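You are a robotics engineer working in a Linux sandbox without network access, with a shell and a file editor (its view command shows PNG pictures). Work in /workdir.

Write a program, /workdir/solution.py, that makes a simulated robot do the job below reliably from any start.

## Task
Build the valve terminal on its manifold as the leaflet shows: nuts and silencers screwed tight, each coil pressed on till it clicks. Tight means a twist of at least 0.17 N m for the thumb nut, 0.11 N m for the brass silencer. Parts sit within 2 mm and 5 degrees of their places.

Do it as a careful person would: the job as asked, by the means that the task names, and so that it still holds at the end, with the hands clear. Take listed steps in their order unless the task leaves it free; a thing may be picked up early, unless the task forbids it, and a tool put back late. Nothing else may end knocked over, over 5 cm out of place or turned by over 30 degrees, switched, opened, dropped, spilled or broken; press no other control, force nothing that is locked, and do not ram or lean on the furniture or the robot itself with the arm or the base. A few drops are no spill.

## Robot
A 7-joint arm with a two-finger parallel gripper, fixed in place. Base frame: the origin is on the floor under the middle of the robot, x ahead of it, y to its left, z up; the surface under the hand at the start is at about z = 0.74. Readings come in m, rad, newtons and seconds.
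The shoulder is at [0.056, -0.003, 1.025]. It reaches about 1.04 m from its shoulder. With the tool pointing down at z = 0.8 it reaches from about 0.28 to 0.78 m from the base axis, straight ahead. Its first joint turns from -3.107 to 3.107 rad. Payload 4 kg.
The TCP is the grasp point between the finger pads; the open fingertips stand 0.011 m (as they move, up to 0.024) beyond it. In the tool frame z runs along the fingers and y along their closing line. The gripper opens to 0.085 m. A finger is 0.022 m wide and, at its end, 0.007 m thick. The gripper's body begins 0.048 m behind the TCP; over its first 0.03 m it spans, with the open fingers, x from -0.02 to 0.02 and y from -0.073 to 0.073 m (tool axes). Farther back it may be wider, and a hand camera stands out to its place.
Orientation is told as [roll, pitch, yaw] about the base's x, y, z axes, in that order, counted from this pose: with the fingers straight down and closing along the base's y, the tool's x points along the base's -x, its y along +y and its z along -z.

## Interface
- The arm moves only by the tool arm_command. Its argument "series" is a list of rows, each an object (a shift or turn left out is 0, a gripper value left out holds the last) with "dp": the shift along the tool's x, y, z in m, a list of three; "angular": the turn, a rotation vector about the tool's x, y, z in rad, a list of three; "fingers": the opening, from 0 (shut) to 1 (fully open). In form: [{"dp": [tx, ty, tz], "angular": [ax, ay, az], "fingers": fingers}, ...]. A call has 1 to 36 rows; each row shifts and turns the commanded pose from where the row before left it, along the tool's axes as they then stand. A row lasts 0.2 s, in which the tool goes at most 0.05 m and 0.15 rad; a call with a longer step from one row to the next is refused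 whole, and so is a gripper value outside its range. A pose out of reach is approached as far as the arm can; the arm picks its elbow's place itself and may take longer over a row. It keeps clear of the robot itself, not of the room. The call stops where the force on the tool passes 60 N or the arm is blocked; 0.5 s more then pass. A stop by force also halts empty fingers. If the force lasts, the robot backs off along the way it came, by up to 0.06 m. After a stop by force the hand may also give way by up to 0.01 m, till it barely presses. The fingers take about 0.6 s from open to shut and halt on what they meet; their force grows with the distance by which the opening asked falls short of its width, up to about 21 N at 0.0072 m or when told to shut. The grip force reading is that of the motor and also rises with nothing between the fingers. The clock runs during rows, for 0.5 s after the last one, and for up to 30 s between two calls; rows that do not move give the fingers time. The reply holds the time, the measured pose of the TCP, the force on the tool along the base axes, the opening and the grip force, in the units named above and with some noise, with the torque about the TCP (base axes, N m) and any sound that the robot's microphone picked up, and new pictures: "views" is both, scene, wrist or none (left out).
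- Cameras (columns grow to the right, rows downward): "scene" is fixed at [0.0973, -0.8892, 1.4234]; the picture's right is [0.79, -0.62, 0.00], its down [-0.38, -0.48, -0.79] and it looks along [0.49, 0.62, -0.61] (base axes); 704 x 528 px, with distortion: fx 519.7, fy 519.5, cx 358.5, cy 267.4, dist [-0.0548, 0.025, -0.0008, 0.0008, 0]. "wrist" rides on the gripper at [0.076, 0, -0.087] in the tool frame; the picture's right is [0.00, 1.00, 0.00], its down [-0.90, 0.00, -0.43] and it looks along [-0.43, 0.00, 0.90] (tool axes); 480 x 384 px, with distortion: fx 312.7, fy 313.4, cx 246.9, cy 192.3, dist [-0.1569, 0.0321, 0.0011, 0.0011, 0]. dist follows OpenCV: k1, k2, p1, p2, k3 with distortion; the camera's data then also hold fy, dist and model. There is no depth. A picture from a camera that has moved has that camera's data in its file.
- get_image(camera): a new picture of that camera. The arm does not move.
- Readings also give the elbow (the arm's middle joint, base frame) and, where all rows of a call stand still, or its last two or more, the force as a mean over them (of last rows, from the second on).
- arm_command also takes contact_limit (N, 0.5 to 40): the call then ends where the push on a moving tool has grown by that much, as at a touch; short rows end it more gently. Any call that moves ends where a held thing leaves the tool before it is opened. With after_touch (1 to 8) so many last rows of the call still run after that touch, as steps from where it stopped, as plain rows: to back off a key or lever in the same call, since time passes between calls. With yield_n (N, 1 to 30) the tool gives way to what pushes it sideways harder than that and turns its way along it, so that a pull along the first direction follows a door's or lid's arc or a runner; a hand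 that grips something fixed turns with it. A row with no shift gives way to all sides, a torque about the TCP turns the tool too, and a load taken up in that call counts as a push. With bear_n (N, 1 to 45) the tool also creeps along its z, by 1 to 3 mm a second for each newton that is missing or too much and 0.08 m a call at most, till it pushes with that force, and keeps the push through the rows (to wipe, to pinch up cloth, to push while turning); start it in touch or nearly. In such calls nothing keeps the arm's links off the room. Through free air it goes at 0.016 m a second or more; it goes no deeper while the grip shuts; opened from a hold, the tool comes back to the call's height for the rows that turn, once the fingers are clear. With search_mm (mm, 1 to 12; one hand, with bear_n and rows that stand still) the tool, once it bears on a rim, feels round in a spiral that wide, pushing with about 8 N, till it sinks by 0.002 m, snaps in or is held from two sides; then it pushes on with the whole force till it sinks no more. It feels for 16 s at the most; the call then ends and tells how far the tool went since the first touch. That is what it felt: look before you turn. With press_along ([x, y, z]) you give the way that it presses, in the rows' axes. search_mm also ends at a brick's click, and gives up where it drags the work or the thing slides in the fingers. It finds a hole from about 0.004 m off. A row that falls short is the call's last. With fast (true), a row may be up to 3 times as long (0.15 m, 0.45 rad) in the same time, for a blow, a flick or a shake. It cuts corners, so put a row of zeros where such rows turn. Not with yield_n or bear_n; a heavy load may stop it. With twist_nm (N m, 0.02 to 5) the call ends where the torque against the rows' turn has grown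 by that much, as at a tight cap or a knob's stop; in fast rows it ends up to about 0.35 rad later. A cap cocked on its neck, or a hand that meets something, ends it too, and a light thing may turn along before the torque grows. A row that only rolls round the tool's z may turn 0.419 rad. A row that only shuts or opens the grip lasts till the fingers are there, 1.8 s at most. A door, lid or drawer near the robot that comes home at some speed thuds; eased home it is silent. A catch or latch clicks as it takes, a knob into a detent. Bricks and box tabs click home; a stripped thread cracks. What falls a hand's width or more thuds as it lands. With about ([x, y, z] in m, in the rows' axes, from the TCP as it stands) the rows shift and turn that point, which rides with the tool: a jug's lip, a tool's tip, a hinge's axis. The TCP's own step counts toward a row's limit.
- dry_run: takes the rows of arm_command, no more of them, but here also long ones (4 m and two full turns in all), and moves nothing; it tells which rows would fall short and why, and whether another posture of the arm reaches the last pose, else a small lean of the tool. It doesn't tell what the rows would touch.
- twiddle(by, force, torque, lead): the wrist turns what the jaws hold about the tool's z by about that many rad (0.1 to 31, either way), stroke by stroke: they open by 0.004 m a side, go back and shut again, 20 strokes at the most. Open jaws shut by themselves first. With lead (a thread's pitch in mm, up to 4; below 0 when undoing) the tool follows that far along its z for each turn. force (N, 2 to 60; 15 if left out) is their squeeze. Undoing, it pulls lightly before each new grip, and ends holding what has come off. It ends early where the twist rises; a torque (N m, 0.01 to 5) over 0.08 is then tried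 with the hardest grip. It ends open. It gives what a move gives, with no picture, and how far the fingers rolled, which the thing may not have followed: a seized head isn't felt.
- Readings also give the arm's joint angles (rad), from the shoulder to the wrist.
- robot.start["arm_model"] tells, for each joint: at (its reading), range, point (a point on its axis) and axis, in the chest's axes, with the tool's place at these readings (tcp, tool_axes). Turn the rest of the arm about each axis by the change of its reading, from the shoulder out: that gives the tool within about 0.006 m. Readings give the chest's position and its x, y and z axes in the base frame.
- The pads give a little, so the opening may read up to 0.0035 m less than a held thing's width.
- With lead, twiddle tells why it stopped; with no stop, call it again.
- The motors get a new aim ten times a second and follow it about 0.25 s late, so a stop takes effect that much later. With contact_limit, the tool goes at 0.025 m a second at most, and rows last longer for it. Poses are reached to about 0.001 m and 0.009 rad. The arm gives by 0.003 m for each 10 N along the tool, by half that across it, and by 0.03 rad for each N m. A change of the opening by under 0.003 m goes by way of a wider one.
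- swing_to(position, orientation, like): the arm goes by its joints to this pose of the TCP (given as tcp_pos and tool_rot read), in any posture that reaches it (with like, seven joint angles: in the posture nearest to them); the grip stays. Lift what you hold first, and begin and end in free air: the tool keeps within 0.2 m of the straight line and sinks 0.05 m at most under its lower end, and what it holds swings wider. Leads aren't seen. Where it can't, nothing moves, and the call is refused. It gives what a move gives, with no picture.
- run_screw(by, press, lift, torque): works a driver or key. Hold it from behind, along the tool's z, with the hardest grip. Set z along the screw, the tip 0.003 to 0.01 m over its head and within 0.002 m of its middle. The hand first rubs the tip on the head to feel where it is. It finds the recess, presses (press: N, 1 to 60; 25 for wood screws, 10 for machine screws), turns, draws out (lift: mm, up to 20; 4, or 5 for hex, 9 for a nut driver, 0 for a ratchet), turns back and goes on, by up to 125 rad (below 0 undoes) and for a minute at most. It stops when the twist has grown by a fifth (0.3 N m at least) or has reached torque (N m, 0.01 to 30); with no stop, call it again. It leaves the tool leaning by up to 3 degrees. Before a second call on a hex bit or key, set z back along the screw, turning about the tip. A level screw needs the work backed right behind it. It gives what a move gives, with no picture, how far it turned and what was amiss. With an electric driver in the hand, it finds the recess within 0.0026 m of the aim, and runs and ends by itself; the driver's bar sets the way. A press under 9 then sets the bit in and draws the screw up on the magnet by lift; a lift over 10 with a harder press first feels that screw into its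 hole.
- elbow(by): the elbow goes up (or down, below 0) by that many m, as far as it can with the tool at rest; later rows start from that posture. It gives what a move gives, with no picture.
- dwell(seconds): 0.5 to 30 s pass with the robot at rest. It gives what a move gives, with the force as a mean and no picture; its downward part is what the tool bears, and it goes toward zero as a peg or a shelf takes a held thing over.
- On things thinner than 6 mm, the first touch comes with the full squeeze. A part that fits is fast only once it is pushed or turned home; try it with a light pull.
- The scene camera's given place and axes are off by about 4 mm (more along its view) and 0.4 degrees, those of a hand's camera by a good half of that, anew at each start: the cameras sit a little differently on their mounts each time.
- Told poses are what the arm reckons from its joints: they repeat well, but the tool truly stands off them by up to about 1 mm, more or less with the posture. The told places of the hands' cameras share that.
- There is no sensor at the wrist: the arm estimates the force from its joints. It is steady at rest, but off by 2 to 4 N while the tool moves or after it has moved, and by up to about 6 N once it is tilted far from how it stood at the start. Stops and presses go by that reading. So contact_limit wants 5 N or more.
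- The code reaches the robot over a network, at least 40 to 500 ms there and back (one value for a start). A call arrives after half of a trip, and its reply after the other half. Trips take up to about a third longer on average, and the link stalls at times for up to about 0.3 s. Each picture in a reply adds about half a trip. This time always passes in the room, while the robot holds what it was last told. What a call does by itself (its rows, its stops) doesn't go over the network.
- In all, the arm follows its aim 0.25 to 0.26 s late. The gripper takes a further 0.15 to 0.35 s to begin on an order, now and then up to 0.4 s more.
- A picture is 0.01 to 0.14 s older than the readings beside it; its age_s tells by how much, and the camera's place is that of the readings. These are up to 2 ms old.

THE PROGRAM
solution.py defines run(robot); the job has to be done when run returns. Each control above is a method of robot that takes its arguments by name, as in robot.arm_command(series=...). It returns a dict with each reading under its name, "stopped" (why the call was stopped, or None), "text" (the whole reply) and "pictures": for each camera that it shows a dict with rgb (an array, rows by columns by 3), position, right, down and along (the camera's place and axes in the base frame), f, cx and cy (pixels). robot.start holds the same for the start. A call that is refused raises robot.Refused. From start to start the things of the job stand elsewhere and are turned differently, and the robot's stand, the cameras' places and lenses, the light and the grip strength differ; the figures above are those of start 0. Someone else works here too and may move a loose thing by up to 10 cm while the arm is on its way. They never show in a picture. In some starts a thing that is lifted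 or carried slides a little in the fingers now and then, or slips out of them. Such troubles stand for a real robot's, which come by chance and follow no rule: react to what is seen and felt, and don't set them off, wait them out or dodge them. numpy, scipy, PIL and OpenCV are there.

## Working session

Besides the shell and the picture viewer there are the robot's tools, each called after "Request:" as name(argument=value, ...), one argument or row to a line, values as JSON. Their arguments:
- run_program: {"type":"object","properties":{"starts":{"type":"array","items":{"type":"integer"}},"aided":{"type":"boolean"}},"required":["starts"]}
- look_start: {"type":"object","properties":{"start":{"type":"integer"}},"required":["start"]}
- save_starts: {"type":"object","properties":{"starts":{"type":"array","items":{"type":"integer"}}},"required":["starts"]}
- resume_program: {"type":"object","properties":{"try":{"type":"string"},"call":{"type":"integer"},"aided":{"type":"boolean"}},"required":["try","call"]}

Start 0 reads:
time: 0.0
tcp_pos: [0.3316, -0.3366, 1.0816]
tool_rot: [-0.002, 0.0, -0.003]
contact_force: [0.0, 0.0, 0.0]
torque: [0.0, 0.0, 0.0]
width: 0.0852
grasp_force: 0.1
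joint angles: [-0.883, 0.288, 0.014, 1.4, -0.003, 1.452, -2.246]
elbow: [0.132, -0.096, 1.4278]
chest position: [-0.0002, -0.0001, 1.0248]
chest axes: [[1.0, 0.0004, 0.0], [-0.0004, 1.0, 0.0], [0.0, 0.0, 1.0]]
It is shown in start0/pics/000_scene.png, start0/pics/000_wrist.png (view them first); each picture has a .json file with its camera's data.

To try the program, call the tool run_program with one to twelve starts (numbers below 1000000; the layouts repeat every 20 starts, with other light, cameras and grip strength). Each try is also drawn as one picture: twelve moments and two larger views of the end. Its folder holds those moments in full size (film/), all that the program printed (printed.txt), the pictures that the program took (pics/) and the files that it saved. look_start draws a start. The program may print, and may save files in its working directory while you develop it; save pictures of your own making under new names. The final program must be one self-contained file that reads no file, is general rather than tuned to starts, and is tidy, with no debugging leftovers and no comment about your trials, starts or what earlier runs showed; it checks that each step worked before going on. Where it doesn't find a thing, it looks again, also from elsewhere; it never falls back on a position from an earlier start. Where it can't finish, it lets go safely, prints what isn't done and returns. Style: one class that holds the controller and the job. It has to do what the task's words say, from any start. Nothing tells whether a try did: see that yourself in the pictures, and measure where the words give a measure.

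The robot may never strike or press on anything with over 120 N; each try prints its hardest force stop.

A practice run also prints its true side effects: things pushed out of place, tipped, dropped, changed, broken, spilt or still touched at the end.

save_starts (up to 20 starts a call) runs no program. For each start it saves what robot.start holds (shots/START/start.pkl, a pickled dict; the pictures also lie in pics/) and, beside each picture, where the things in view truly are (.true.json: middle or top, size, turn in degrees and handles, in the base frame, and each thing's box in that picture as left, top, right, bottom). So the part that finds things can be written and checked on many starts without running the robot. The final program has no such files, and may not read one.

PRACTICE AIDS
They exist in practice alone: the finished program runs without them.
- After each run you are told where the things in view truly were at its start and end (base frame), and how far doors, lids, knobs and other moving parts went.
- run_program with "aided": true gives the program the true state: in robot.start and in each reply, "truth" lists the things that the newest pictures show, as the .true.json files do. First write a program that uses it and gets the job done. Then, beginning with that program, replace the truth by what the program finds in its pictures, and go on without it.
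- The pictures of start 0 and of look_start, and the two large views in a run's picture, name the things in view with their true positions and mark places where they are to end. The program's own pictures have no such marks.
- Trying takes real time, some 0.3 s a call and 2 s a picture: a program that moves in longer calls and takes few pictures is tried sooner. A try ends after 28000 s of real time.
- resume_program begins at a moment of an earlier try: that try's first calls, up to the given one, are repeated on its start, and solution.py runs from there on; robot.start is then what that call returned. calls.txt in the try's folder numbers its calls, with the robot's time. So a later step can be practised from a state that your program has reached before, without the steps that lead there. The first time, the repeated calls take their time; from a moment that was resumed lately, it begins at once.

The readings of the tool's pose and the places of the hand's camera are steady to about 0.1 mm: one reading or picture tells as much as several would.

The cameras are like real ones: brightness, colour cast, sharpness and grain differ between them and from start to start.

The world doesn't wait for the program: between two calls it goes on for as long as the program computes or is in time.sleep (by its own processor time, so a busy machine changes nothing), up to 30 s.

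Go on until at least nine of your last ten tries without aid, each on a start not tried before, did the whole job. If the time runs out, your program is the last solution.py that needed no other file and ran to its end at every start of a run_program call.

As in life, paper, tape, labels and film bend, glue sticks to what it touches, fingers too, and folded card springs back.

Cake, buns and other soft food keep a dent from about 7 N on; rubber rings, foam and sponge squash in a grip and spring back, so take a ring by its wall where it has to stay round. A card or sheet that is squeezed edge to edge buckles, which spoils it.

```bash
cd /workdir; ls -laR . | head -50; cat start0/pics/*.json; nproc; free -g; python3 -c "import cv2, numpy, scipy; print(cv2.__version__, numpy.__version__, scipy.__version__)"; pip list 2>/dev/null
```

```text
.:
total 16
drwxr-xr-x  4 agent agent 4096 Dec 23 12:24 .
drwxr-xr-x 22 root  root  4096 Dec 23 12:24 ..
drwxr-xr-x  2 agent agent 4096 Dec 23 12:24 pics
drwxr-xr-x  3 agent agent 4096 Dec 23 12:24 start0

./pics:
total 8
drwxr-xr-x 2 agent agent 4096 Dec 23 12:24 .
drwxr-xr-x 4 agent agent 4096 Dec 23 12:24 ..

./start0:
total 12
drwxr-xr-x 3 agent agent 4096 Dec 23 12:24 .
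drwxr-xr-x 4 agent agent 4096 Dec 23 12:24 ..
drwxr-xr-x 2 agent agent 4096 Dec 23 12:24 pics

./start0/pics:
total 832
drwxr-xr-x 2 agent agent   4096 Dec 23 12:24 .
drwxr-xr-x 3 agent agent   4096 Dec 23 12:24 ..
-rw-r--r-- 1 agent agent    276 Jan  1  1970 000_scene.json
-rw-r--r-- 1 agent agent 543390 Jan  1  1970 000_scene.png
-rw-r--r-- 1 agent agent    275 Jan  1  1970 000_wrist.json
-rw-r--r-- 1 agent agent 289137 Jan  1  1970 000_wrist.png
{"position": [0.0973, -0.8892, 1.4234], "right": [0.7852, -0.6192, 0.0], "down": [-0.3788, -0.4804, -0.791], "along": [0.4898, 0.6212, -0.6118], "f": 519.7, "cx": 358.5, "cy": 267.4, "fy": 519.5, "dist": [-0.0548, 0.025, -0.0008, 0.0008, 0], "model": "radial", "age_s": 0.068}{"position": [0.2561, -0.336, 1.1689], "right": [0.0028, 1.0, -0.0027], "down": [0.9026, -0.0014, 0.4306], "along": [0.4306, -0.0037, -0.9026], "f": 312.7, "cx": 246.9, "cy": 192.3, "fy": 313.4, "dist": [-0.1569, 0.0321, 0.0011, 0.0011, 0], "model": "radial", "age_s": 0.026}2
               total        used        free      shared  buff/cache   available
Mem:               3           0           3           0           0           3
Swap:              0           0           0
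4.12.0 2.3.5 1.16.1
```

View /workdir/start0/pics/000_scene.png

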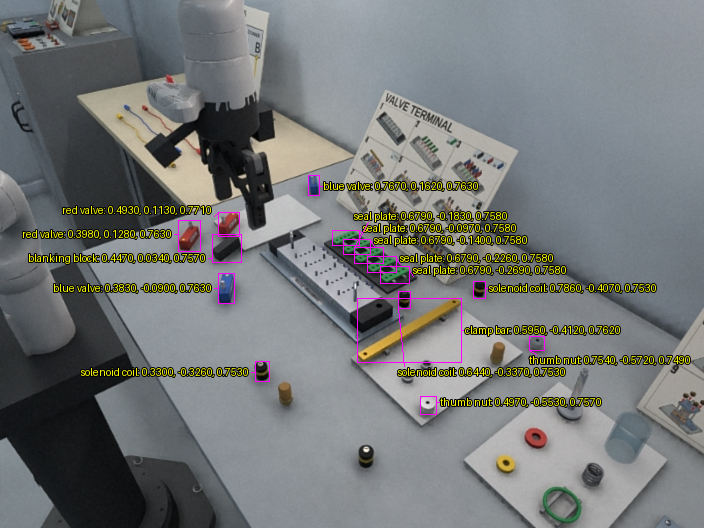

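View /workdir/start0/pics/000_wrist.png

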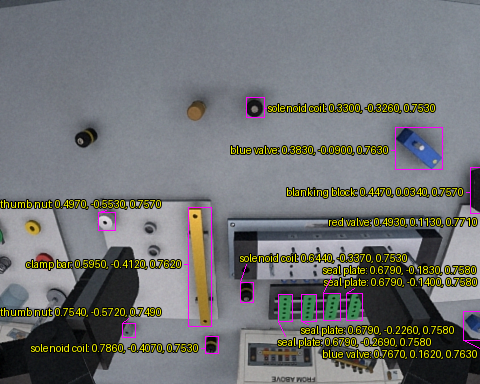

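Request:
save_starts(
  starts=[0,1,2,3,4,5,6,7,8,9,10,11,12,13,14,15,16,17,18,19],
)

```text
shots/0: start.pkl, pics/000_scene.true.json, pics/000_wrist.true.json
shots/1: start.pkl, pics/000_scene.true.json, pics/000_wrist.true.json
shots/2: start.pkl, pics/000_scene.true.json, pics/000_wrist.true.json
shots/3: start.pkl, pics/000_scene.true.json, pics/000_wrist.true.json
shots/4: start.pkl, pics/000_scene.true.json, pics/000_wrist.true.json
shots/5: start.pkl, pics/000_scene.true.json, pics/000_wrist.true.json
shots/6: start.pkl, pics/000_scene.true.json, pics/000_wrist.true.json
shots/7: start.pkl, pics/000_scene.true.json, pics/000_wrist.true.json
shots/8: start.pkl, pics/000_scene.true.json, pics/000_wrist.true.json
shots/9: start.pkl, pics/000_scene.true.json, pics/000_wrist.true.json
shots/10: start.pkl, pics/000_scene.true.json, pics/000_wrist.true.json
shots/11: start.pkl, pics/000_scene.true.json, pics/000_wrist.true.json
shots/12: start.pkl, pics/000_scene.true.json, pics/000_wrist.true.json
shots/13: start.pkl, pics/000_scene.true.json, pics/000_wrist.true.json
shots/14: start.pkl, pics/000_scene.true.json, pics/000_wrist.true.json
shots/15: start.pkl, pics/000_scene.true.json, pics/000_wrist.true.json
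shots/16: start.pkl, pics/000_scene.true.json, pics/000_wrist.true.json
shots/17: start.pkl, pics/000_scene.true.json, pics/000_wrist.true.json
shots/18: start.pkl, pics/000_scene.true.json, pics/000_wrist.true.json
shots/19: start.pkl, pics/000_scene.true.json, pics/000_wrist.true.json
```

Request:
look_start(
  start=1,
)

```text
time: 0.0
tcp_pos: [0.4097, 0.1815, 1.0701]
tool_rot: [0.0, 0.0, 0.0]
contact_force: [0.0, 0.0, 0.0]
torque: [0.0, 0.0, 0.0]
width: 0.0851
grasp_force: 0.0
joint angles: [-0.045, 0.267, -0.686, 1.534, 0.171, 1.401, 2.491]
elbow: [0.1669, -0.0121, 1.432]
chest position: [-0.0, -0.0002, 1.0248]
chest axes: [[1.0, 0.0, 0.0], [0.0, 1.0, 0.0], [0.0, 0.0, 1.0]]
pictures: runs/002_start1/pics/000_scene.png, runs/002_start1/pics/000_wrist.png
```

```bash
cd /workdir; ls -la shots/0 shots/0/pics; cat shots/0/pics/000_scene.true.json; echo; python3 -c "
import pickle
d=pickle.load(open('shots/0/start.pkl','rb'))
for k,v in d.items():
    if k=='pictures':
        for c,p in v.items(): print(c,{a:(b if a!='rgb' else b.shape) for a,b in p.items()})
    else: print(k,v)
"
```

```text
shots/0:
total 1644
drwxr-xr-x  3 agent agent    4096 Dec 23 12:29 .
drwxr-xr-x 22 agent agent    4096 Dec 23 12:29 ..
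drwxr-xr-x  2 agent agent    4096 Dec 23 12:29 pics
-rw-r--r--  1 agent agent 1671005 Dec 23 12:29 start.pkl

shots/0/pics:
total 828
drwxr-xr-x 2 agent agent   4096 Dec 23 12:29 .
drwxr-xr-x 3 agent agent   4096 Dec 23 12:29 ..
-rw-r--r-- 1 agent agent    276 Jan  1  1970 000_scene.json
-rw-r--r-- 1 agent agent 538064 Jan  1  1970 000_scene.png
-rw-r--r-- 1 agent agent   2781 Jan  1  1970 000_scene.true.json
-rw-r--r-- 1 agent agent    275 Jan  1  1970 000_wrist.json
-rw-r--r-- 1 agent agent 282163 Jan  1  1970 000_wrist.png
-rw-r--r-- 1 agent agent   2721 Jan  1  1970 000_wrist.true.json
{"time_s": 0.0, "things": [{"name": "seal plate", "centre": [0.679, -0.097, 0.758], "size": [0.022, 0.064, 0.004], "yaw": -90.0, "tilt": 0, "foot_top_z": [0.756, 0.76], "box": [332, 230, 359, 245]}, {"name": "seal plate", "centre": [0.679, -0.14, 0.758], "size": [0.022, 0.064, 0.004], "yaw": -90.0, "tilt": 0, "foot_top_z": [0.756, 0.76], "box": [343, 239, 370, 254]}, {"name": "seal plate", "centre": [0.679, -0.183, 0.758], "size": [0.022, 0.064, 0.004], "yaw": -90.0, "tilt": 0, "foot_top_z": [0.756, 0.76], "box": [354, 247, 383, 263]}, {"name": "seal plate", "centre": [0.679, -0.226, 0.758], "size": [0.022, 0.064, 0.004], "yaw": -90.0, "tilt": 0, "foot_top_z": [0.756, 0.76], "box": [367, 256, 396, 272]}, {"name": "seal plate", "centre": [0.679, -0.269, 0.758], "size": [0.022, 0.064, 0.004], "yaw": -90.0, "tilt": 0, "foot_top_z": [0.756, 0.76], "box": [380, 266, 409, 283]}, {"name": "blue valve", "centre": [0.383, -0.09, 0.763], "size": [0.022, 0.064, 0.046], "yaw": 145.0, "tilt": 0, "foot_top_z": [0.74, 0.786], "box": [218, 273, 234, 303]}, {"name": "red valve", "centre": [0.398, 0.128, 0.763], "size": [0.022, 0.064, 0.046], "yaw": -47.0, "tilt": 0, "foot_top_z": [0.74, 0.786], "box":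 [178, 220, 200, 251]}, {"name": "blanking block", "centre": [0.447, 0.034, 0.757], "size": [0.022, 0.064, 0.026], "yaw": 105.0, "tilt": 8, "foot_top_z": [0.74, 0.774], "box": [212, 234, 241, 262]}, {"name": "blue valve", "centre": [0.767, 0.162, 0.763], "size": [0.022, 0.064, 0.046], "yaw": 152.0, "tilt": 0, "foot_top_z": [0.74, 0.786], "box": [308, 175, 319, 195]}, {"name": "red valve", "centre": [0.493, 0.113, 0.771], "size": [0.022, 0.064, 0.046], "yaw": 125.0, "tilt": 0, "foot_top_z": [0.748, 0.794], "box": [218, 212, 239, 236]}, {"name": "clamp bar", "centre": [0.595, -0.412, 0.762], "size": [0.242, 0.018, 0.008], "yaw": 0.0, "tilt": 0, "foot_top_z": [0.758, 0.766], "box": [357, 298, 461, 362]}, {"name": "thumb nut", "centre": [0.754, -0.572, 0.749], "size": [0.024, 0.024, 0.018], "yaw": 130.0, "tilt": 0, "foot_top_z": [0.74, 0.758], "box": [529, 336, 544, 350]}, {"name": "thumb nut", "centre": [0.497, -0.553, 0.757], "size": [0.024, 0.024, 0.018], "yaw": -93.0, "tilt": 0, "foot_top_z": [0.748, 0.766], "box": [420, 396, 436, 414]}, {"name": "solenoid coil", "centre": [0.786, -0.407, 0.753], "size": [0.022, 0.022, 0.027], "yaw": 131.0, "tilt": 0, "foot_top_z": [0.74, 0.767], "box": [473, 281, 485, 298]}, {"name": "solenoid coil", "centre": [0.644, -0.337, 0.753], "size": [0.022, 0.022, 0.027], "yaw": -137.0, "tilt": 0, "foot_top_z": [0.74, 0.767], "box": [398, 291, 410, 308]}, {"name": "solenoid coil", "centre": [0.33, -0.326, 0.753], "size": [0.022, 0.022, 0.027], "yaw": 37.0, "tilt": 0, "foot_top_z": [0.74, 0.767], "box": [255, 361, 269, 381]}]}
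stopped None
text time: 0.0
tcp_pos: [0.3316, -0.3366, 1.0816]
tool_rot: [-0.002, 0.0, -0.003]
contact_force: [0.0, 0.0, 0.0]
torque: [0.0, 0.0, 0.0]
width: 0.0852
grasp_force: 0.1
joint angles: [-0.883, 0.288, 0.014, 1.4, -0.003, 1.452, -2.246]
elbow: [0.132, -0.096, 1.4278]
chest position: [-0.0002, -0.0001, 1.0248]
chest axes: [[1.0, 0.0004, 0.0], [-0.0004, 1.0, 0.0], [0.0, 0.0, 1.0]]
time 0.0
tcp_pos [0.3316, -0.3366, 1.0816]
tool_rot [-0.002, 0.0, -0.003]
contact_force [0.0, 0.0, 0.0]
torque [0.0, 0.0, 0.0]
width 0.0852
grasp_force 0.1
joint angles [-0.883, 0.288, 0.014, 1.4, -0.003, 1.452, -2.246]
elbow [0.132, -0.096, 1.4278]
chest position [-0.0002, -0.0001, 1.0248]
chest axes [[1.0, 0.0004, 0.0], [-0.0004, 1.0, 0.0], [0.0, 0.0, 1.0]]
scene {'position': array([ 0.0973, -0.8892,  1.4234]), 'right': array([ 0.7852, -0.6192,  0.    ]), 'down': array([-0.3788, -0.4804, -0.791 ]), 'along': array([ 0.4898,  0.6212, -0.6118]), 'f': 519.7, 'cx': 358.5, 'cy': 267.4, 'fy': 519.5, 'dist': array([-0.0548,  0.025 , -0.0008,  0.0008,  0.    ]), 'model': 'radial', 'age_s': 0.068, 'rgb': (528, 704, 3)}
wrist {'position': array([ 0.2561, -0.336 ,  1.1689]), 'right': array([ 0.0028,  1.    , -0.0027]), 'down': array([ 0.9026, -0.0014,  0.4306]), 'along': array([ 0.4306, -0.0037, -0.9026]), 'f': 312.7, 'cx': 246.9, 'cy': 192.3, 'fy': 313.4, 'dist': array([-0.1569,  0.0321,  0.0011,  0.0011,  0.    ]), 'model': 'radial', 'age_s': 0.026, 'rgb': (384, 480, 3)}
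arm_model {'at': [-0.88401, 0.28833, 0.01466, 1.40028, -0.00314, 1.45124, -2.24659], 'range': [[-3.05433, 3.05433], [-2.19911, 2.19911], [-3.05433, 3.05433], [0.03491, 2.53073], [-3.05433, 3.05433], [-2.04204, 2.04204], [-3.05433, 3.05433]], 'point': [[0.06, 0.0, -0.1284], [0.0558, -0.0034, 0.0], [0.0888, -0.0537, 0.2017], [0.1318, -0.096, 0.4034], [0.2656, -0.254, 0.3788], [0.3313, -0.3362, 0.3664], [0.3315, -0.3364, 0.1989]], 'axis': [[0.0, 0.0, 1.0], [0.7733, 0.6341, 0.0], [-0.1803, 0.2199, -0.9587], [0.7821, 0.6231, -0.0042], [-0.6184, 0.777, 0.1175], [0.7823, 0.6229, -0.0011], [-0.0002, 0.002, 1.0]], 'slides': [False, False, False, False, False, False, False], 'tcp': [0.3315, -0.3367, 0.0569], 'tool_axes': [[-1.0, 0.0033, -0.0003], [0.0033, 1.0, -0.002], [0.0002, -0.002, -1.0]]}
```

View /workdir/runs/002_start1/pics/000_scene.png

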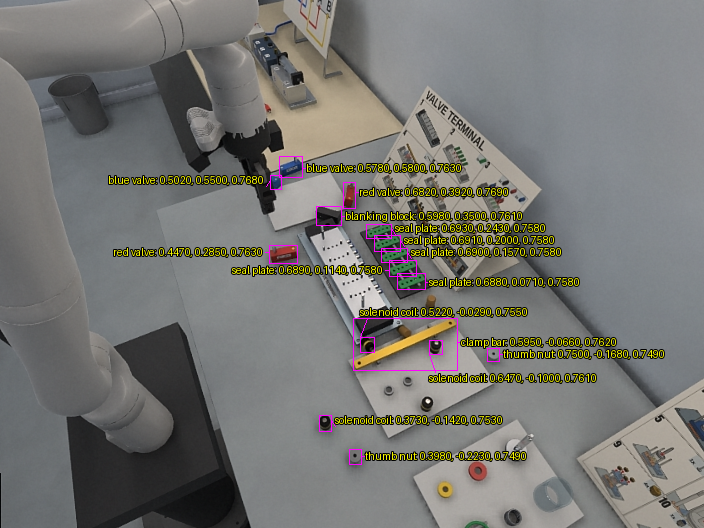

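View /workdir/runs/002_start1/pics/000_wrist.png

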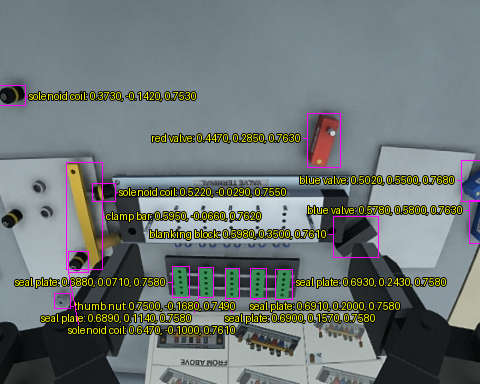

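```bash
cd /workdir; mkdir -p dev; cat > dev/montage.py <<'E'
import cv2, numpy as np, sys
def montage(ims, cols):
    h=max(i.shape[0] for i in ims); w=max(i.shape[1] for i in ims)
    rows=(len(ims)+cols-1)//cols
    M=np.zeros((rows*h,cols*w,3),np.uint8)
    for k,i in enumerate(ims):
        M[k//cols*h:k//cols*h+i.shape[0],k%cols*w:k%cols*w+i.shape[1]]=i
    return M
E
python3 -c "
import sys; sys.path.insert(0,'dev')
from montage import *
import pickle, json
for g in range(0,20,4):
    ims=[]
    for s in range(g,g+4):
        d=pickle.load(open(f'shots/{s}/start.pkl','rb'))
        im=d['pictures']['scene']['rgb'][:,:,::-1].copy()
        cv2.putText(im,str(s),(10,30),0,1,(0,255,255),2)
        ims.append(im)
    cv2.imwrite(f'dev/m{g}.png',montage(ims,2))
for s in range(20):
    d=pickle.load(open(f'shots/{s}/start.pkl','rb'))
    print(s,d['tcp_pos'],d['tool_rot'],d['joint angles'],d['chest position'],d['pictures']['scene']['position'], d['pictures']['wrist']['f'])
names=set()
for s in range(20):
    for c in ('scene','wrist'):
        for t in json.load(open(f'shots/{s}/pics/000_{c}.true.json'))['things']:
            names.add((t['name'],tuple(t['size'])))
print(names)
"

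```

```text
0 [0.3316, -0.3366, 1.0816] [-0.002, 0.0, -0.003] [-0.883, 0.288, 0.014, 1.4, -0.003, 1.452, -2.246] [-0.0002, -0.0001, 1.0248] [ 0.0973 -0.8892  1.4234] 312.7
1 [0.4097, 0.1815, 1.0701] [0.0, 0.0, 0.0] [-0.045, 0.267, -0.686, 1.534, 0.171, 1.401, 2.491] [-0.0, -0.0002, 1.0248] [ 0.3173 -0.4144  1.6089] 312.7
2 [0.5242, 0.1431, 1.084] [0.0, -0.002, 0.0] [-0.126, 0.522, -0.766, 1.182, 0.353, 1.567, 2.569] [-0.0, 0.0001, 1.0248] [0.1589 0.7853 1.6104] 312.7
3 [0.2178, 0.396, 1.1016] [0.0, 0.0, 0.002] [1.199, 0.271, 0.014, 1.361, -0.003, 1.51, 1.958] [0.0001, -0.0, 1.0247] [ 0.3164 -0.4466  1.6263] 312.7
4 [0.4555, 0.0643, 1.1176] [0.0, 0.0, 0.0] [-0.548, 0.358, -1.042, 1.37, 0.307, 1.585, 2.681] [-0.0001, -0.0001, 1.0249] [ 0.1276 -0.5206  1.4503] 312.7
5 [0.2914, 0.3047, 1.1051] [0.0, 0.0, 0.001] [0.895, 0.166, -0.026, 1.485, 0.005, 1.491, 2.22] [-0.0, -0.0001, 1.0249] [ 0.2109 -0.6164  1.4551] 312.7
6 [0.2519, 0.3844, 1.0502] [0.0, 0.0, 0.0] [1.087, 0.297, -0.024, 1.491, 0.007, 1.354, 2.03] [0.0002, 0.0001, 1.025] [0.2588 1.0089 1.5308] 312.7
7 [0.4407, 0.1528, 1.064] [0.0, 0.0, 0.0] [-0.222, 0.351, -0.85, 1.499, 0.265, 1.41, 2.503] [0.0, 0.0, 1.0247] [0.0764 0.9142 1.4516] 312.7
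8 [0.4527, 0.3005, 1.0354] [0.001, 0.0, 0.0] [0.531, 0.468, -0.197, 1.293, 0.089, 1.388, 2.419] [-0.0001, 0.0001, 1.0249] [0.1357 0.9651 1.4279] 312.7
9 [0.164, -0.4295, 1.0661] [0.0, 0.0, 0.0] [-1.335, 0.318, 0.0, 1.408, 0.0, 1.415, -1.806] [-0.0001, -0.0002, 1.0247] [-0.4095 -0.6947  1.4087] 312.7
10 [0.4564, 0.0587, 1.1122] [-0.002, -0.003, -0.002] [-0.691, 0.579, -1.51, 1.386, 0.586, 1.691, 2.414] [0.0, 0.0001, 1.0248] [ 0.0178 -0.5648  1.4365] 312.7
11 [0.3187, 0.3498, 1.0857] [0.0, 0.0, 0.0] [0.965, 0.293, 0.047, 1.381, -0.014, 1.468, 2.225] [0.0, -0.0, 1.0249] [ 0.2561 -0.3198  1.6351] 312.7
12 [0.4598, 0.016, 1.0405] [0.002, 0.0, -0.002] [-0.801, 0.817, -1.702, 1.58, 0.81, 1.66, 2.274] [0.0, 0.0001, 1.0249] [0.1491 0.8006 1.7178] 312.7
13 [0.4248, 0.1771, 1.0907] [0.0, -0.001, 0.0] [0.051, 0.264, -0.532, 1.447, 0.134, 1.466, 2.559] [0.0, 0.0, 1.025] [ 0.1832 -0.3952  1.643 ] 312.7
14 [0.4317, -0.28, 1.0599] [0.002, 0.002, 0.002] [-0.36, 0.389, 0.445, 1.354, -0.166, 1.436, -2.342] [0.0002, 0.0001, 1.0248] [0.323  0.7289 1.6451] 312.7
15 [0.3968, -0.2321, 1.1202] [0.0, 0.0, 0.0] [-0.209, 0.237, 0.534, 1.374, -0.119, 1.564, -2.41] [-0.0, -0.0, 1.0248] [0.0856 1.0237 1.6704] 312.7
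16 [0.448, -0.3078, 1.0421] [0.0, 0.0, 0.002] [-0.466, 0.461, 0.344, 1.29, -0.152, 1.415, -2.34] [-0.0001, 0.0, 1.0248] [0.1702 0.5531 1.7055] 312.7
17 [0.4708, 0.1265, 1.0644] [-0.002, -0.001, 0.002] [-0.375, 0.482, -1.079, 1.431, 0.424, 1.478, 2.45] [0.0, 0.0, 1.0248] [0.314  1.0082 1.5217] 312.7
18 [0.4909, -0.2335, 1.0516] [-0.002, -0.002, -0.002] [-0.138, 0.469, 0.602, 1.292, -0.262, 1.456, -2.424] [-0.0002, 0.0, 1.0247] [ 0.3593 -0.9753  1.4374] 312.7
19 [0.2317, 0.3971, 1.0219] [0.0, 0.0, 0.001] [1.126, 0.321, -0.047, 1.548, 0.016, 1.272, 1.969] [0.0, -0.0, 1.025] [ 0.2455 -0.5319  1.4076] 312.7
{('blanking block', (0.022, 0.064, 0.026)), ('blue valve', (0.022, 0.064, 0.046)), ('red valve', (0.022, 0.064, 0.046)), ('clamp bar', (0.242, 0.018, 0.008)), ('solenoid coil', (0.022, 0.022, 0.027)), ('seal plate', (0.022, 0.064, 0.004)), ('thumb nut', (0.024, 0.024, 0.018))}
```

View /workdir/dev/m0.png

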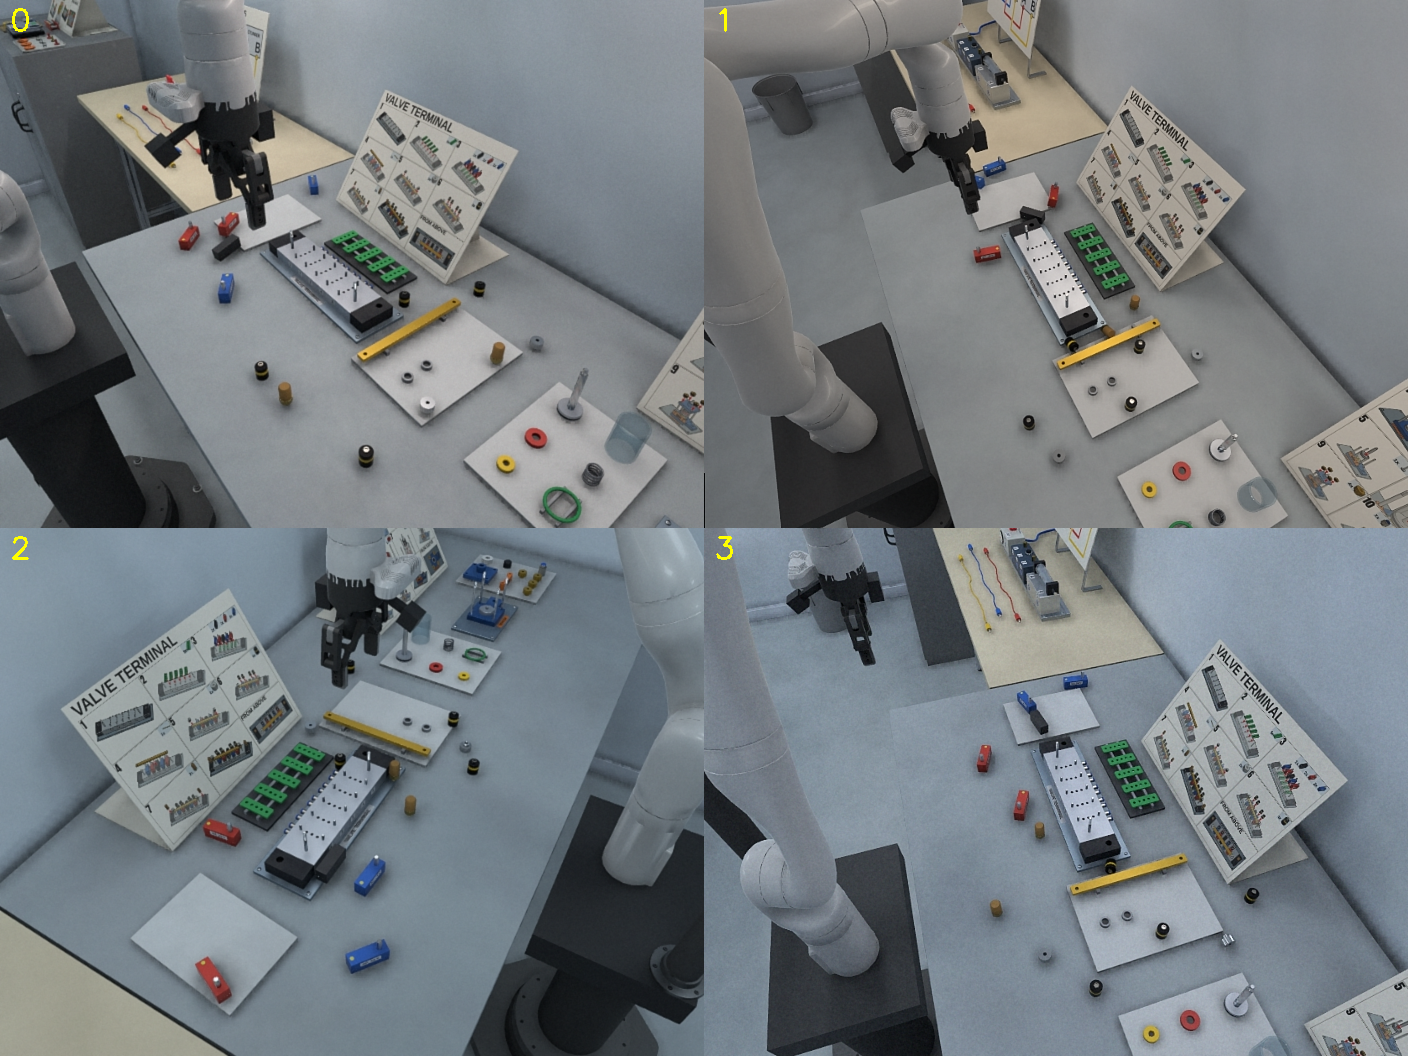

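View /workdir/dev/m4.png

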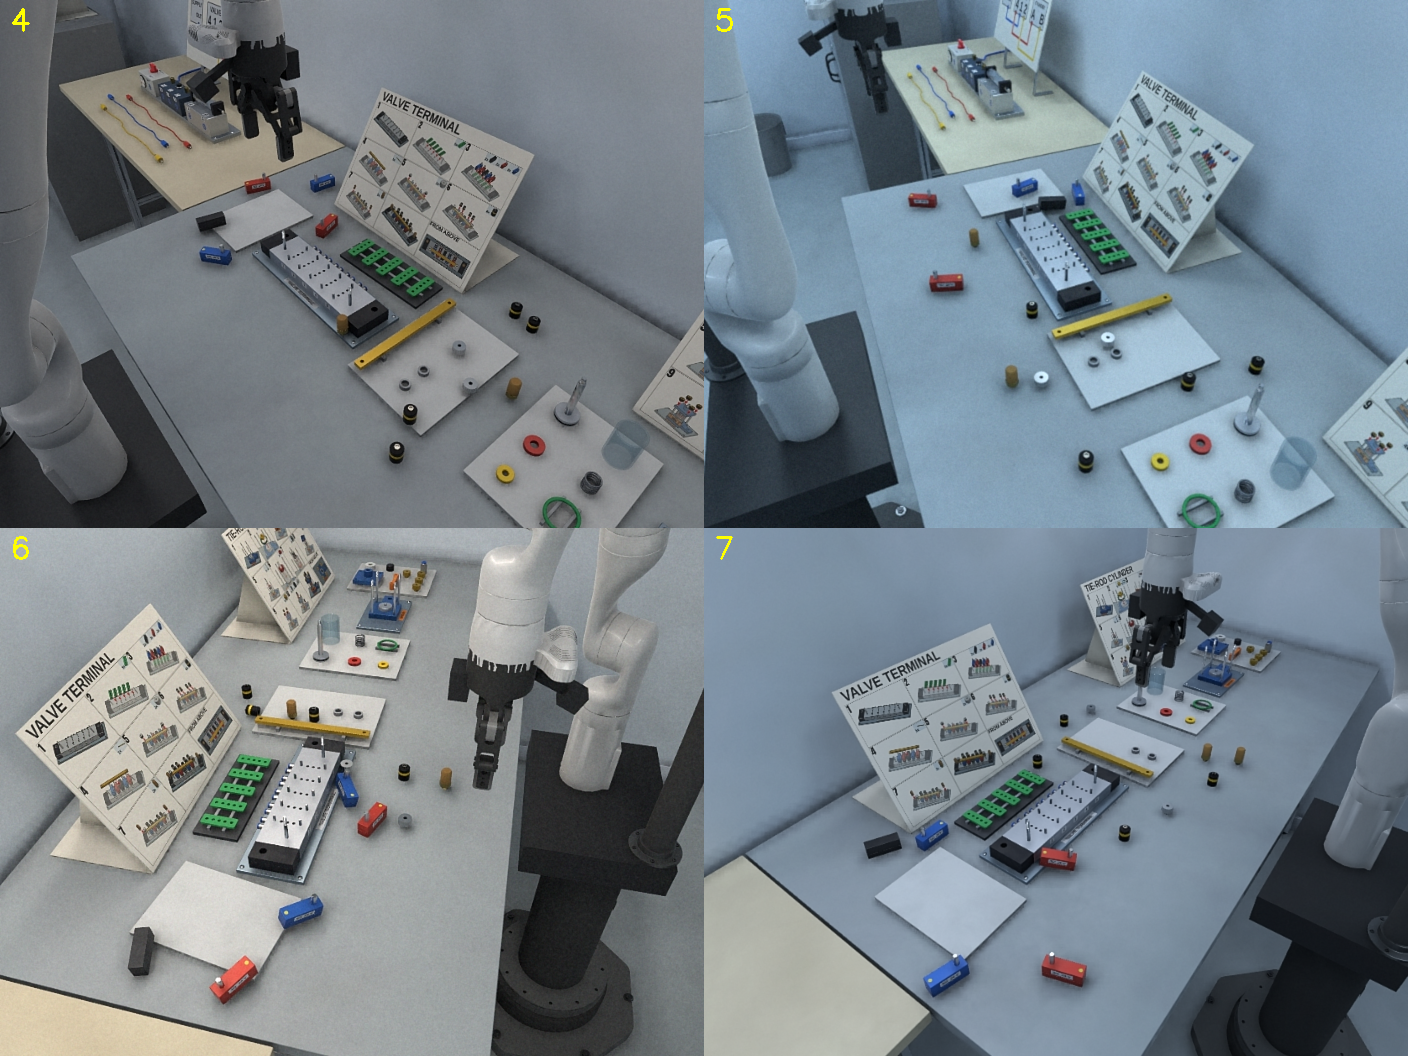

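View /workdir/dev/m8.png

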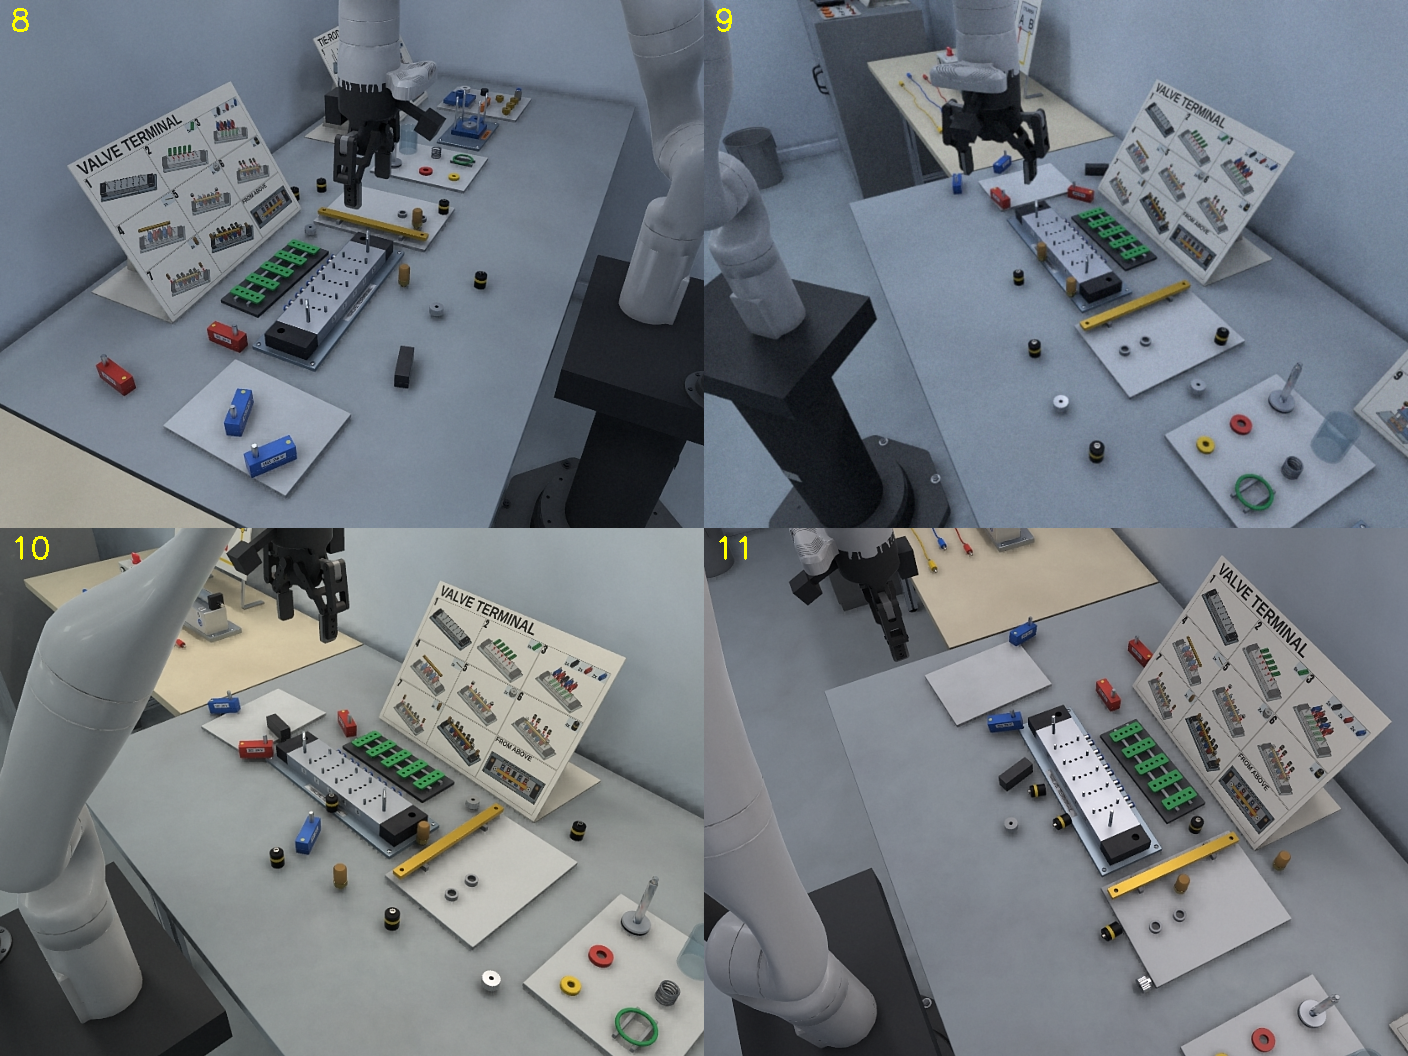

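View /workdir/dev/m12.png

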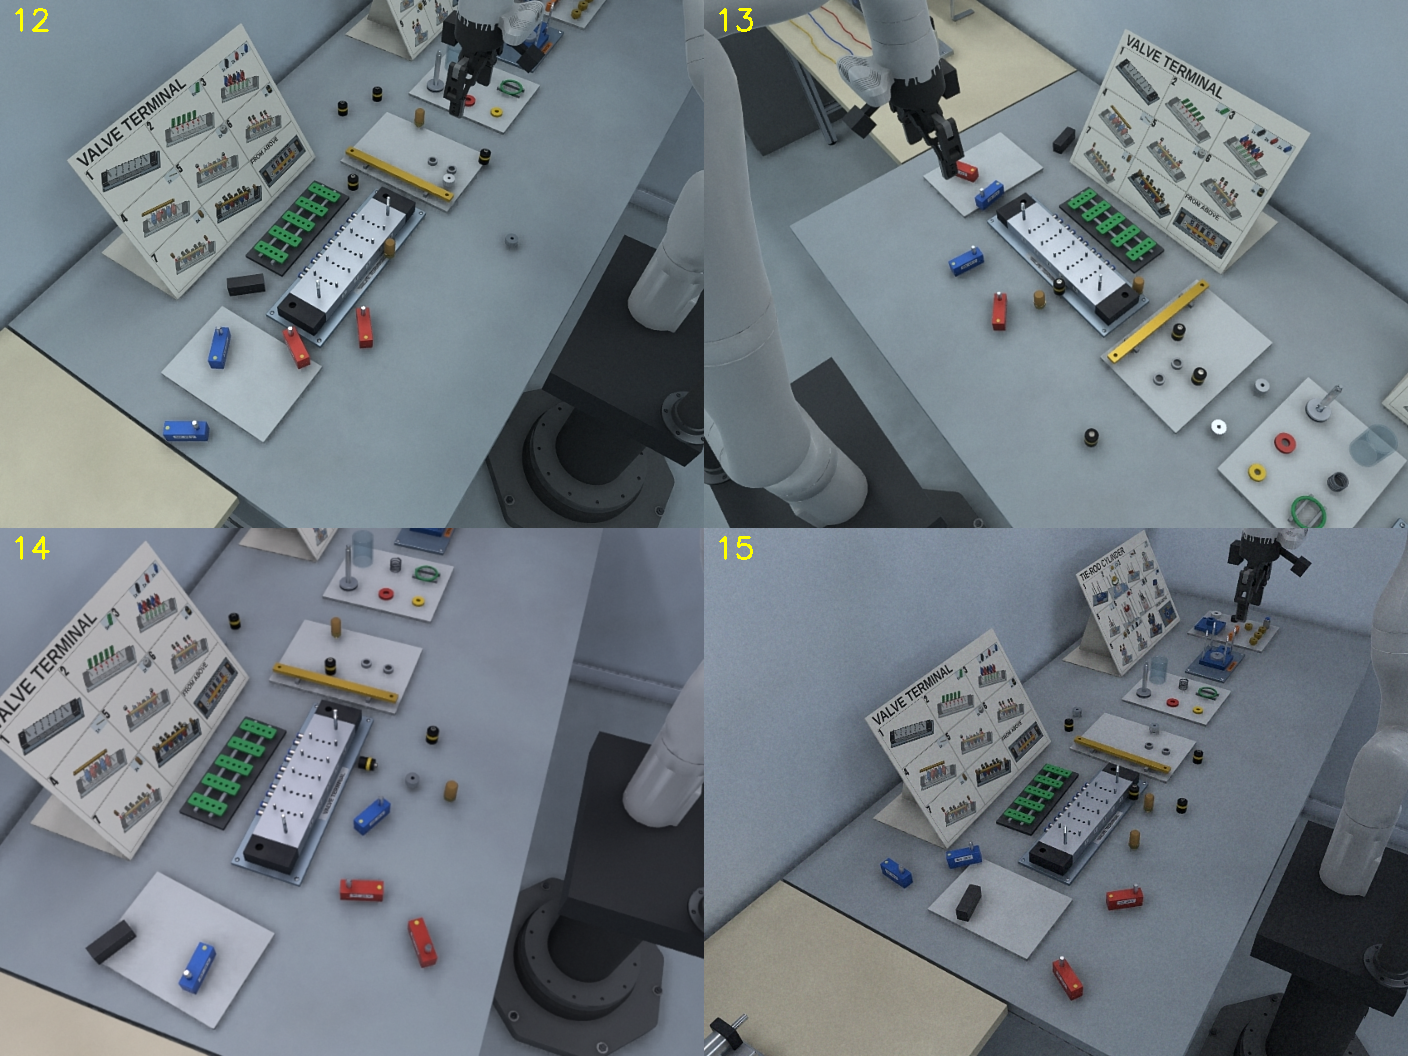

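View /workdir/dev/m16.png

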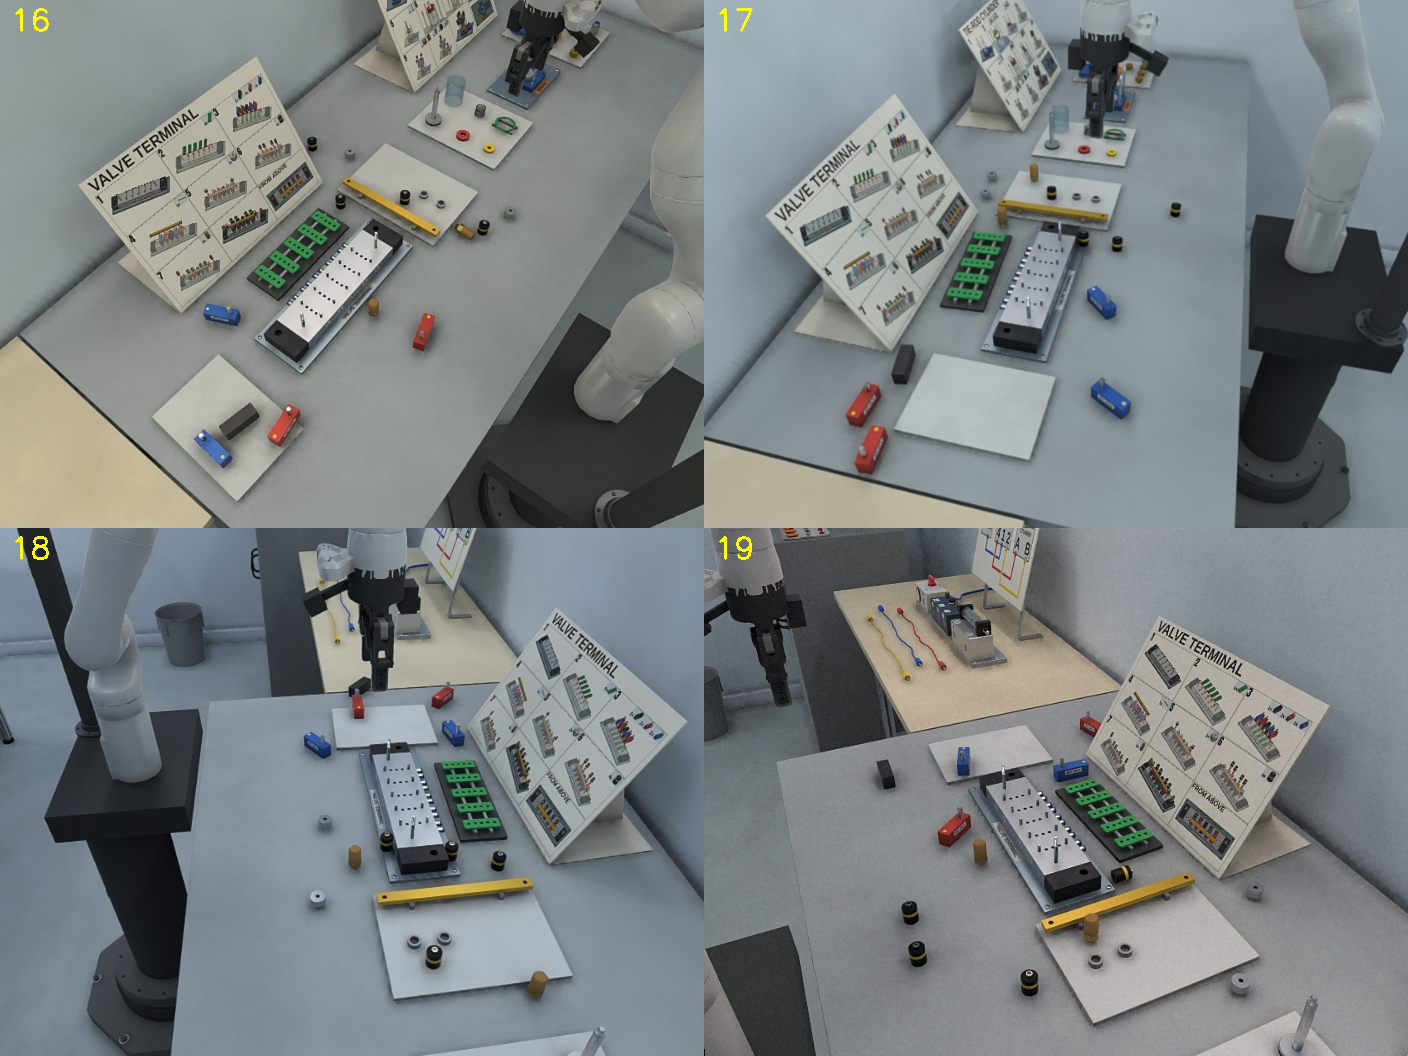

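```bash
cd /workdir; python3 -c "
import json
for s in range(20):
    T={}
    for c in ('scene','wrist'):
        for t in json.load(open(f'shots/{s}/pics/000_{c}.true.json'))['things']:
            T[(t['name'],tuple(t['centre']))]=t
    print(s, len(T), 'tilted:', [(t['name'],t['centre'],t['tilt']) for t in T.values() if t['tilt']>2], 'bar',[(t['centre'],t['yaw']) for t in T.values() if t['name']=='clamp bar'])
"

```

```text
0 16 tilted: [('blanking block', [0.447, 0.034, 0.757], 8)] bar [([0.595, -0.412, 0.762], 0.0)]
1 16 tilted: [('blue valve', [0.502, 0.55, 0.768], 9), ('red valve', [0.682, 0.392, 0.769], 15), ('solenoid coil', [0.522, -0.029, 0.755], 67)] bar [([0.595, -0.066, 0.762], -1.0)]
2 16 tilted: [('thumb nut', [0.423, -0.131, 0.749], 180)] bar [([0.595, -0.062, 0.762], 0.0)]
3 16 tilted: [('thumb nut', [0.715, -0.189, 0.752], 90), ('solenoid coil', [0.568, 0.019, 0.756], 66)] bar [([0.595, -0.012, 0.762], 0.0)]
4 16 tilted: [] bar [([0.595, -0.112, 0.762], 0.0)]
5 16 tilted: [('blanking block', [0.646, 0.388, 0.757], 8)] bar [([0.595, -0.012, 0.762], 0.0)]
6 16 tilted: [('blue valve', [0.486, 0.164, 0.768], 12), ('red valve', [0.54, 0.586, 0.768], 10), ('blanking block', [0.688, 0.573, 0.758], 8), ('blue valve', [0.484, 0.451, 0.768], 12), ('solenoid coil', [0.751, -0.046, 0.751], 88)] bar [([0.605, -0.004, 0.762], 1.0)]
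7 16 tilted: [('red valve', [0.484, 0.365, 0.768], 10)] bar [([0.595, 0.038, 0.762], 0.0)]
8 16 tilted: [] bar [([0.595, -0.012, 0.762], 0.0)]
9 16 tilted: [] bar [([0.271, -0.641, 0.762], -45.0)]
10 16 tilted: [('blue valve', [0.534, 0.494, 0.769], 10)] bar [([0.595, -0.112, 0.762], 0.0)]
11 16 tilted: [('blue valve', [0.615, 0.609, 0.768], 10), ('blue valve', [0.482, 0.397, 0.768], 9), ('thumb nut', [0.476, -0.151, 0.752], 90), ('solenoid coil', [0.476, 0.231, 0.751], 88), ('solenoid coil', [0.488, 0.154, 0.751], 88), ('solenoid coil', [0.47, -0.058, 0.751], 88)] bar [([0.615, -0.006, 0.762], 0.0)]
12 16 tilted: [] bar [([0.595, -0.012, 0.762], 0.0)]
13 16 tilted: [] bar [([0.645, -0.112, 0.762], 0.0)]
14 16 tilted: [('solenoid coil', [0.53, 0.086, 0.751], 88)] bar [([0.645, -0.062, 0.762], 0.0)]
15 16 tilted: [('blue valve', [0.708, 0.338, 0.768], 10)] bar [([0.595, -0.112, 0.762], 0.0)]
16 16 tilted: [] bar [([0.595, -0.112, 0.762], 0.0)]
17 16 tilted: [] bar [([0.595, -0.012, 0.762], 0.0)]
18 16 tilted: [] bar [([0.595, -0.412, 0.762], 0.0)]
19 16 tilted: [('solenoid coil', [0.64, 0.107, 0.751], 88)] bar [([0.605, 0.046, 0.762], 0.0)]
```

```bash
cd /workdir; cat > dev/base.py <<'E'
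import numpy as np, cv2, pickle
from scipy.spatial.transform import Rotation as Rot
R0=np.diag([-1.,1.,-1.])
def rpy2R(r): return Rot.from_euler('xyz',r).as_matrix()@R0
def R2rpy(R): return Rot.from_matrix(R@R0.T).as_euler('xyz')
def Rz(a): return Rot.from_rotvec([0,0,a]).as_matrix()
def Ry(a): return Rot.from_rotvec([0,a,0]).as_matrix()
def Rx(a): return Rot.from_rotvec([a,0,0]).as_matrix()
CAMP=np.array([0.076,0,-0.087])
CAMR=np.array([[0,1,0],[-0.9026,0,-0.4306],[-0.4306,0,0.9026]]).T
class Arm:
    def __init__(s,robot):
        s.r=robot; s.take(robot.start); s.log=[]
    def take(s,r):
        s.last=r; s.p=np.array(r['tcp_pos']); s.R=rpy2R(r['tool_rot']); return r
    def rows(s,p,R,step=0.04,ang=0.12,fingers=None,p0=None,Rs=None):
        p0=s.p if p0 is None else p0; Rs=s.R if Rs is None else Rs
        rv=Rot.from_matrix(Rs.T@R).as_rotvec(); d=np.array(p)-p0
        n=max(1,int(np.ceil(max(np.linalg.norm(d)/step,np.linalg.norm(rv)/ang))))
        out=[];Rc=Rs
        for i in range(n):
            row={'dp':(Rc.T@d/n).tolist(),'angular':(rv/n).tolist()}
            if fingers is not None: row['fingers']=fingers
            out.append(row); Rc=Rc@Rot.from_rotvec(rv/n).as_matrix()
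        return out
    def go(s,p,R=None,step=0.04,ang=0.12,fingers=None,**k):
        R=s.R if R is None else R
        rows=s.rows(p,R,step,ang,fingers)
        while rows:
            kk=dict(k)
            if len(rows)>36: kk.pop('views',None)
            r=s.take(s.r.arm_command(series=rows[:36],**kk)); rows=rows[36:]
            if r['stopped']: print('stopped',r['stopped']); break
        return r
    def look(s,campos,R):
        r=s.go(np.array(campos)-R@CAMP,R)
        r=s.r.get_image(camera='wrist')
        s.log.append((s.p.copy(),s.R.copy(),r['pictures']['wrist']))
        return r
E
cat > dev/ex1.py <<'E'
def run(robot):
    a=Arm(robot)
    np.set_printoptions(precision=4,suppress=True)
    print(robot.start.get('truth'))
    r=a.go([0.45,-0.18,1.05],R0); print(r['text'])
    R=Ry(-0.6)@R0
    for pos in ([0.58,-0.18,1.02],[0.66,-0.10,1.0],[0.66,-0.18,1.0],[0.66,-0.26,1.0],[0.63,-0.26,0.94],[0.63,-0.18,0.94],[0.63,-0.10,0.94]):
        r=a.look(pos,R); print(a.p,a.last['tool_rot'],a.last['contact_force'])
    print(r['text'])
    a.go([0.5,-0.18,1.0],R0)
    for pos in ([0.46,-0.10,0.98],[0.46,-0.18,0.98],[0.46,-0.27,0.98],[0.60,-0.18,0.95],[0.45,-0.47,0.98],[0.55,-0.5,0.98],[0.25,-0.37,0.92],[0.30,-0.09,0.94]):
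        r=a.look(pos,R0); print(a.p,a.last['tool_rot'],a.last['contact_force'])
    pickle.dump(a.log,open('ex1.pkl','wb'))
E
cat dev/base.py dev/ex1.py > solution.py
```

```text
(no output)
```

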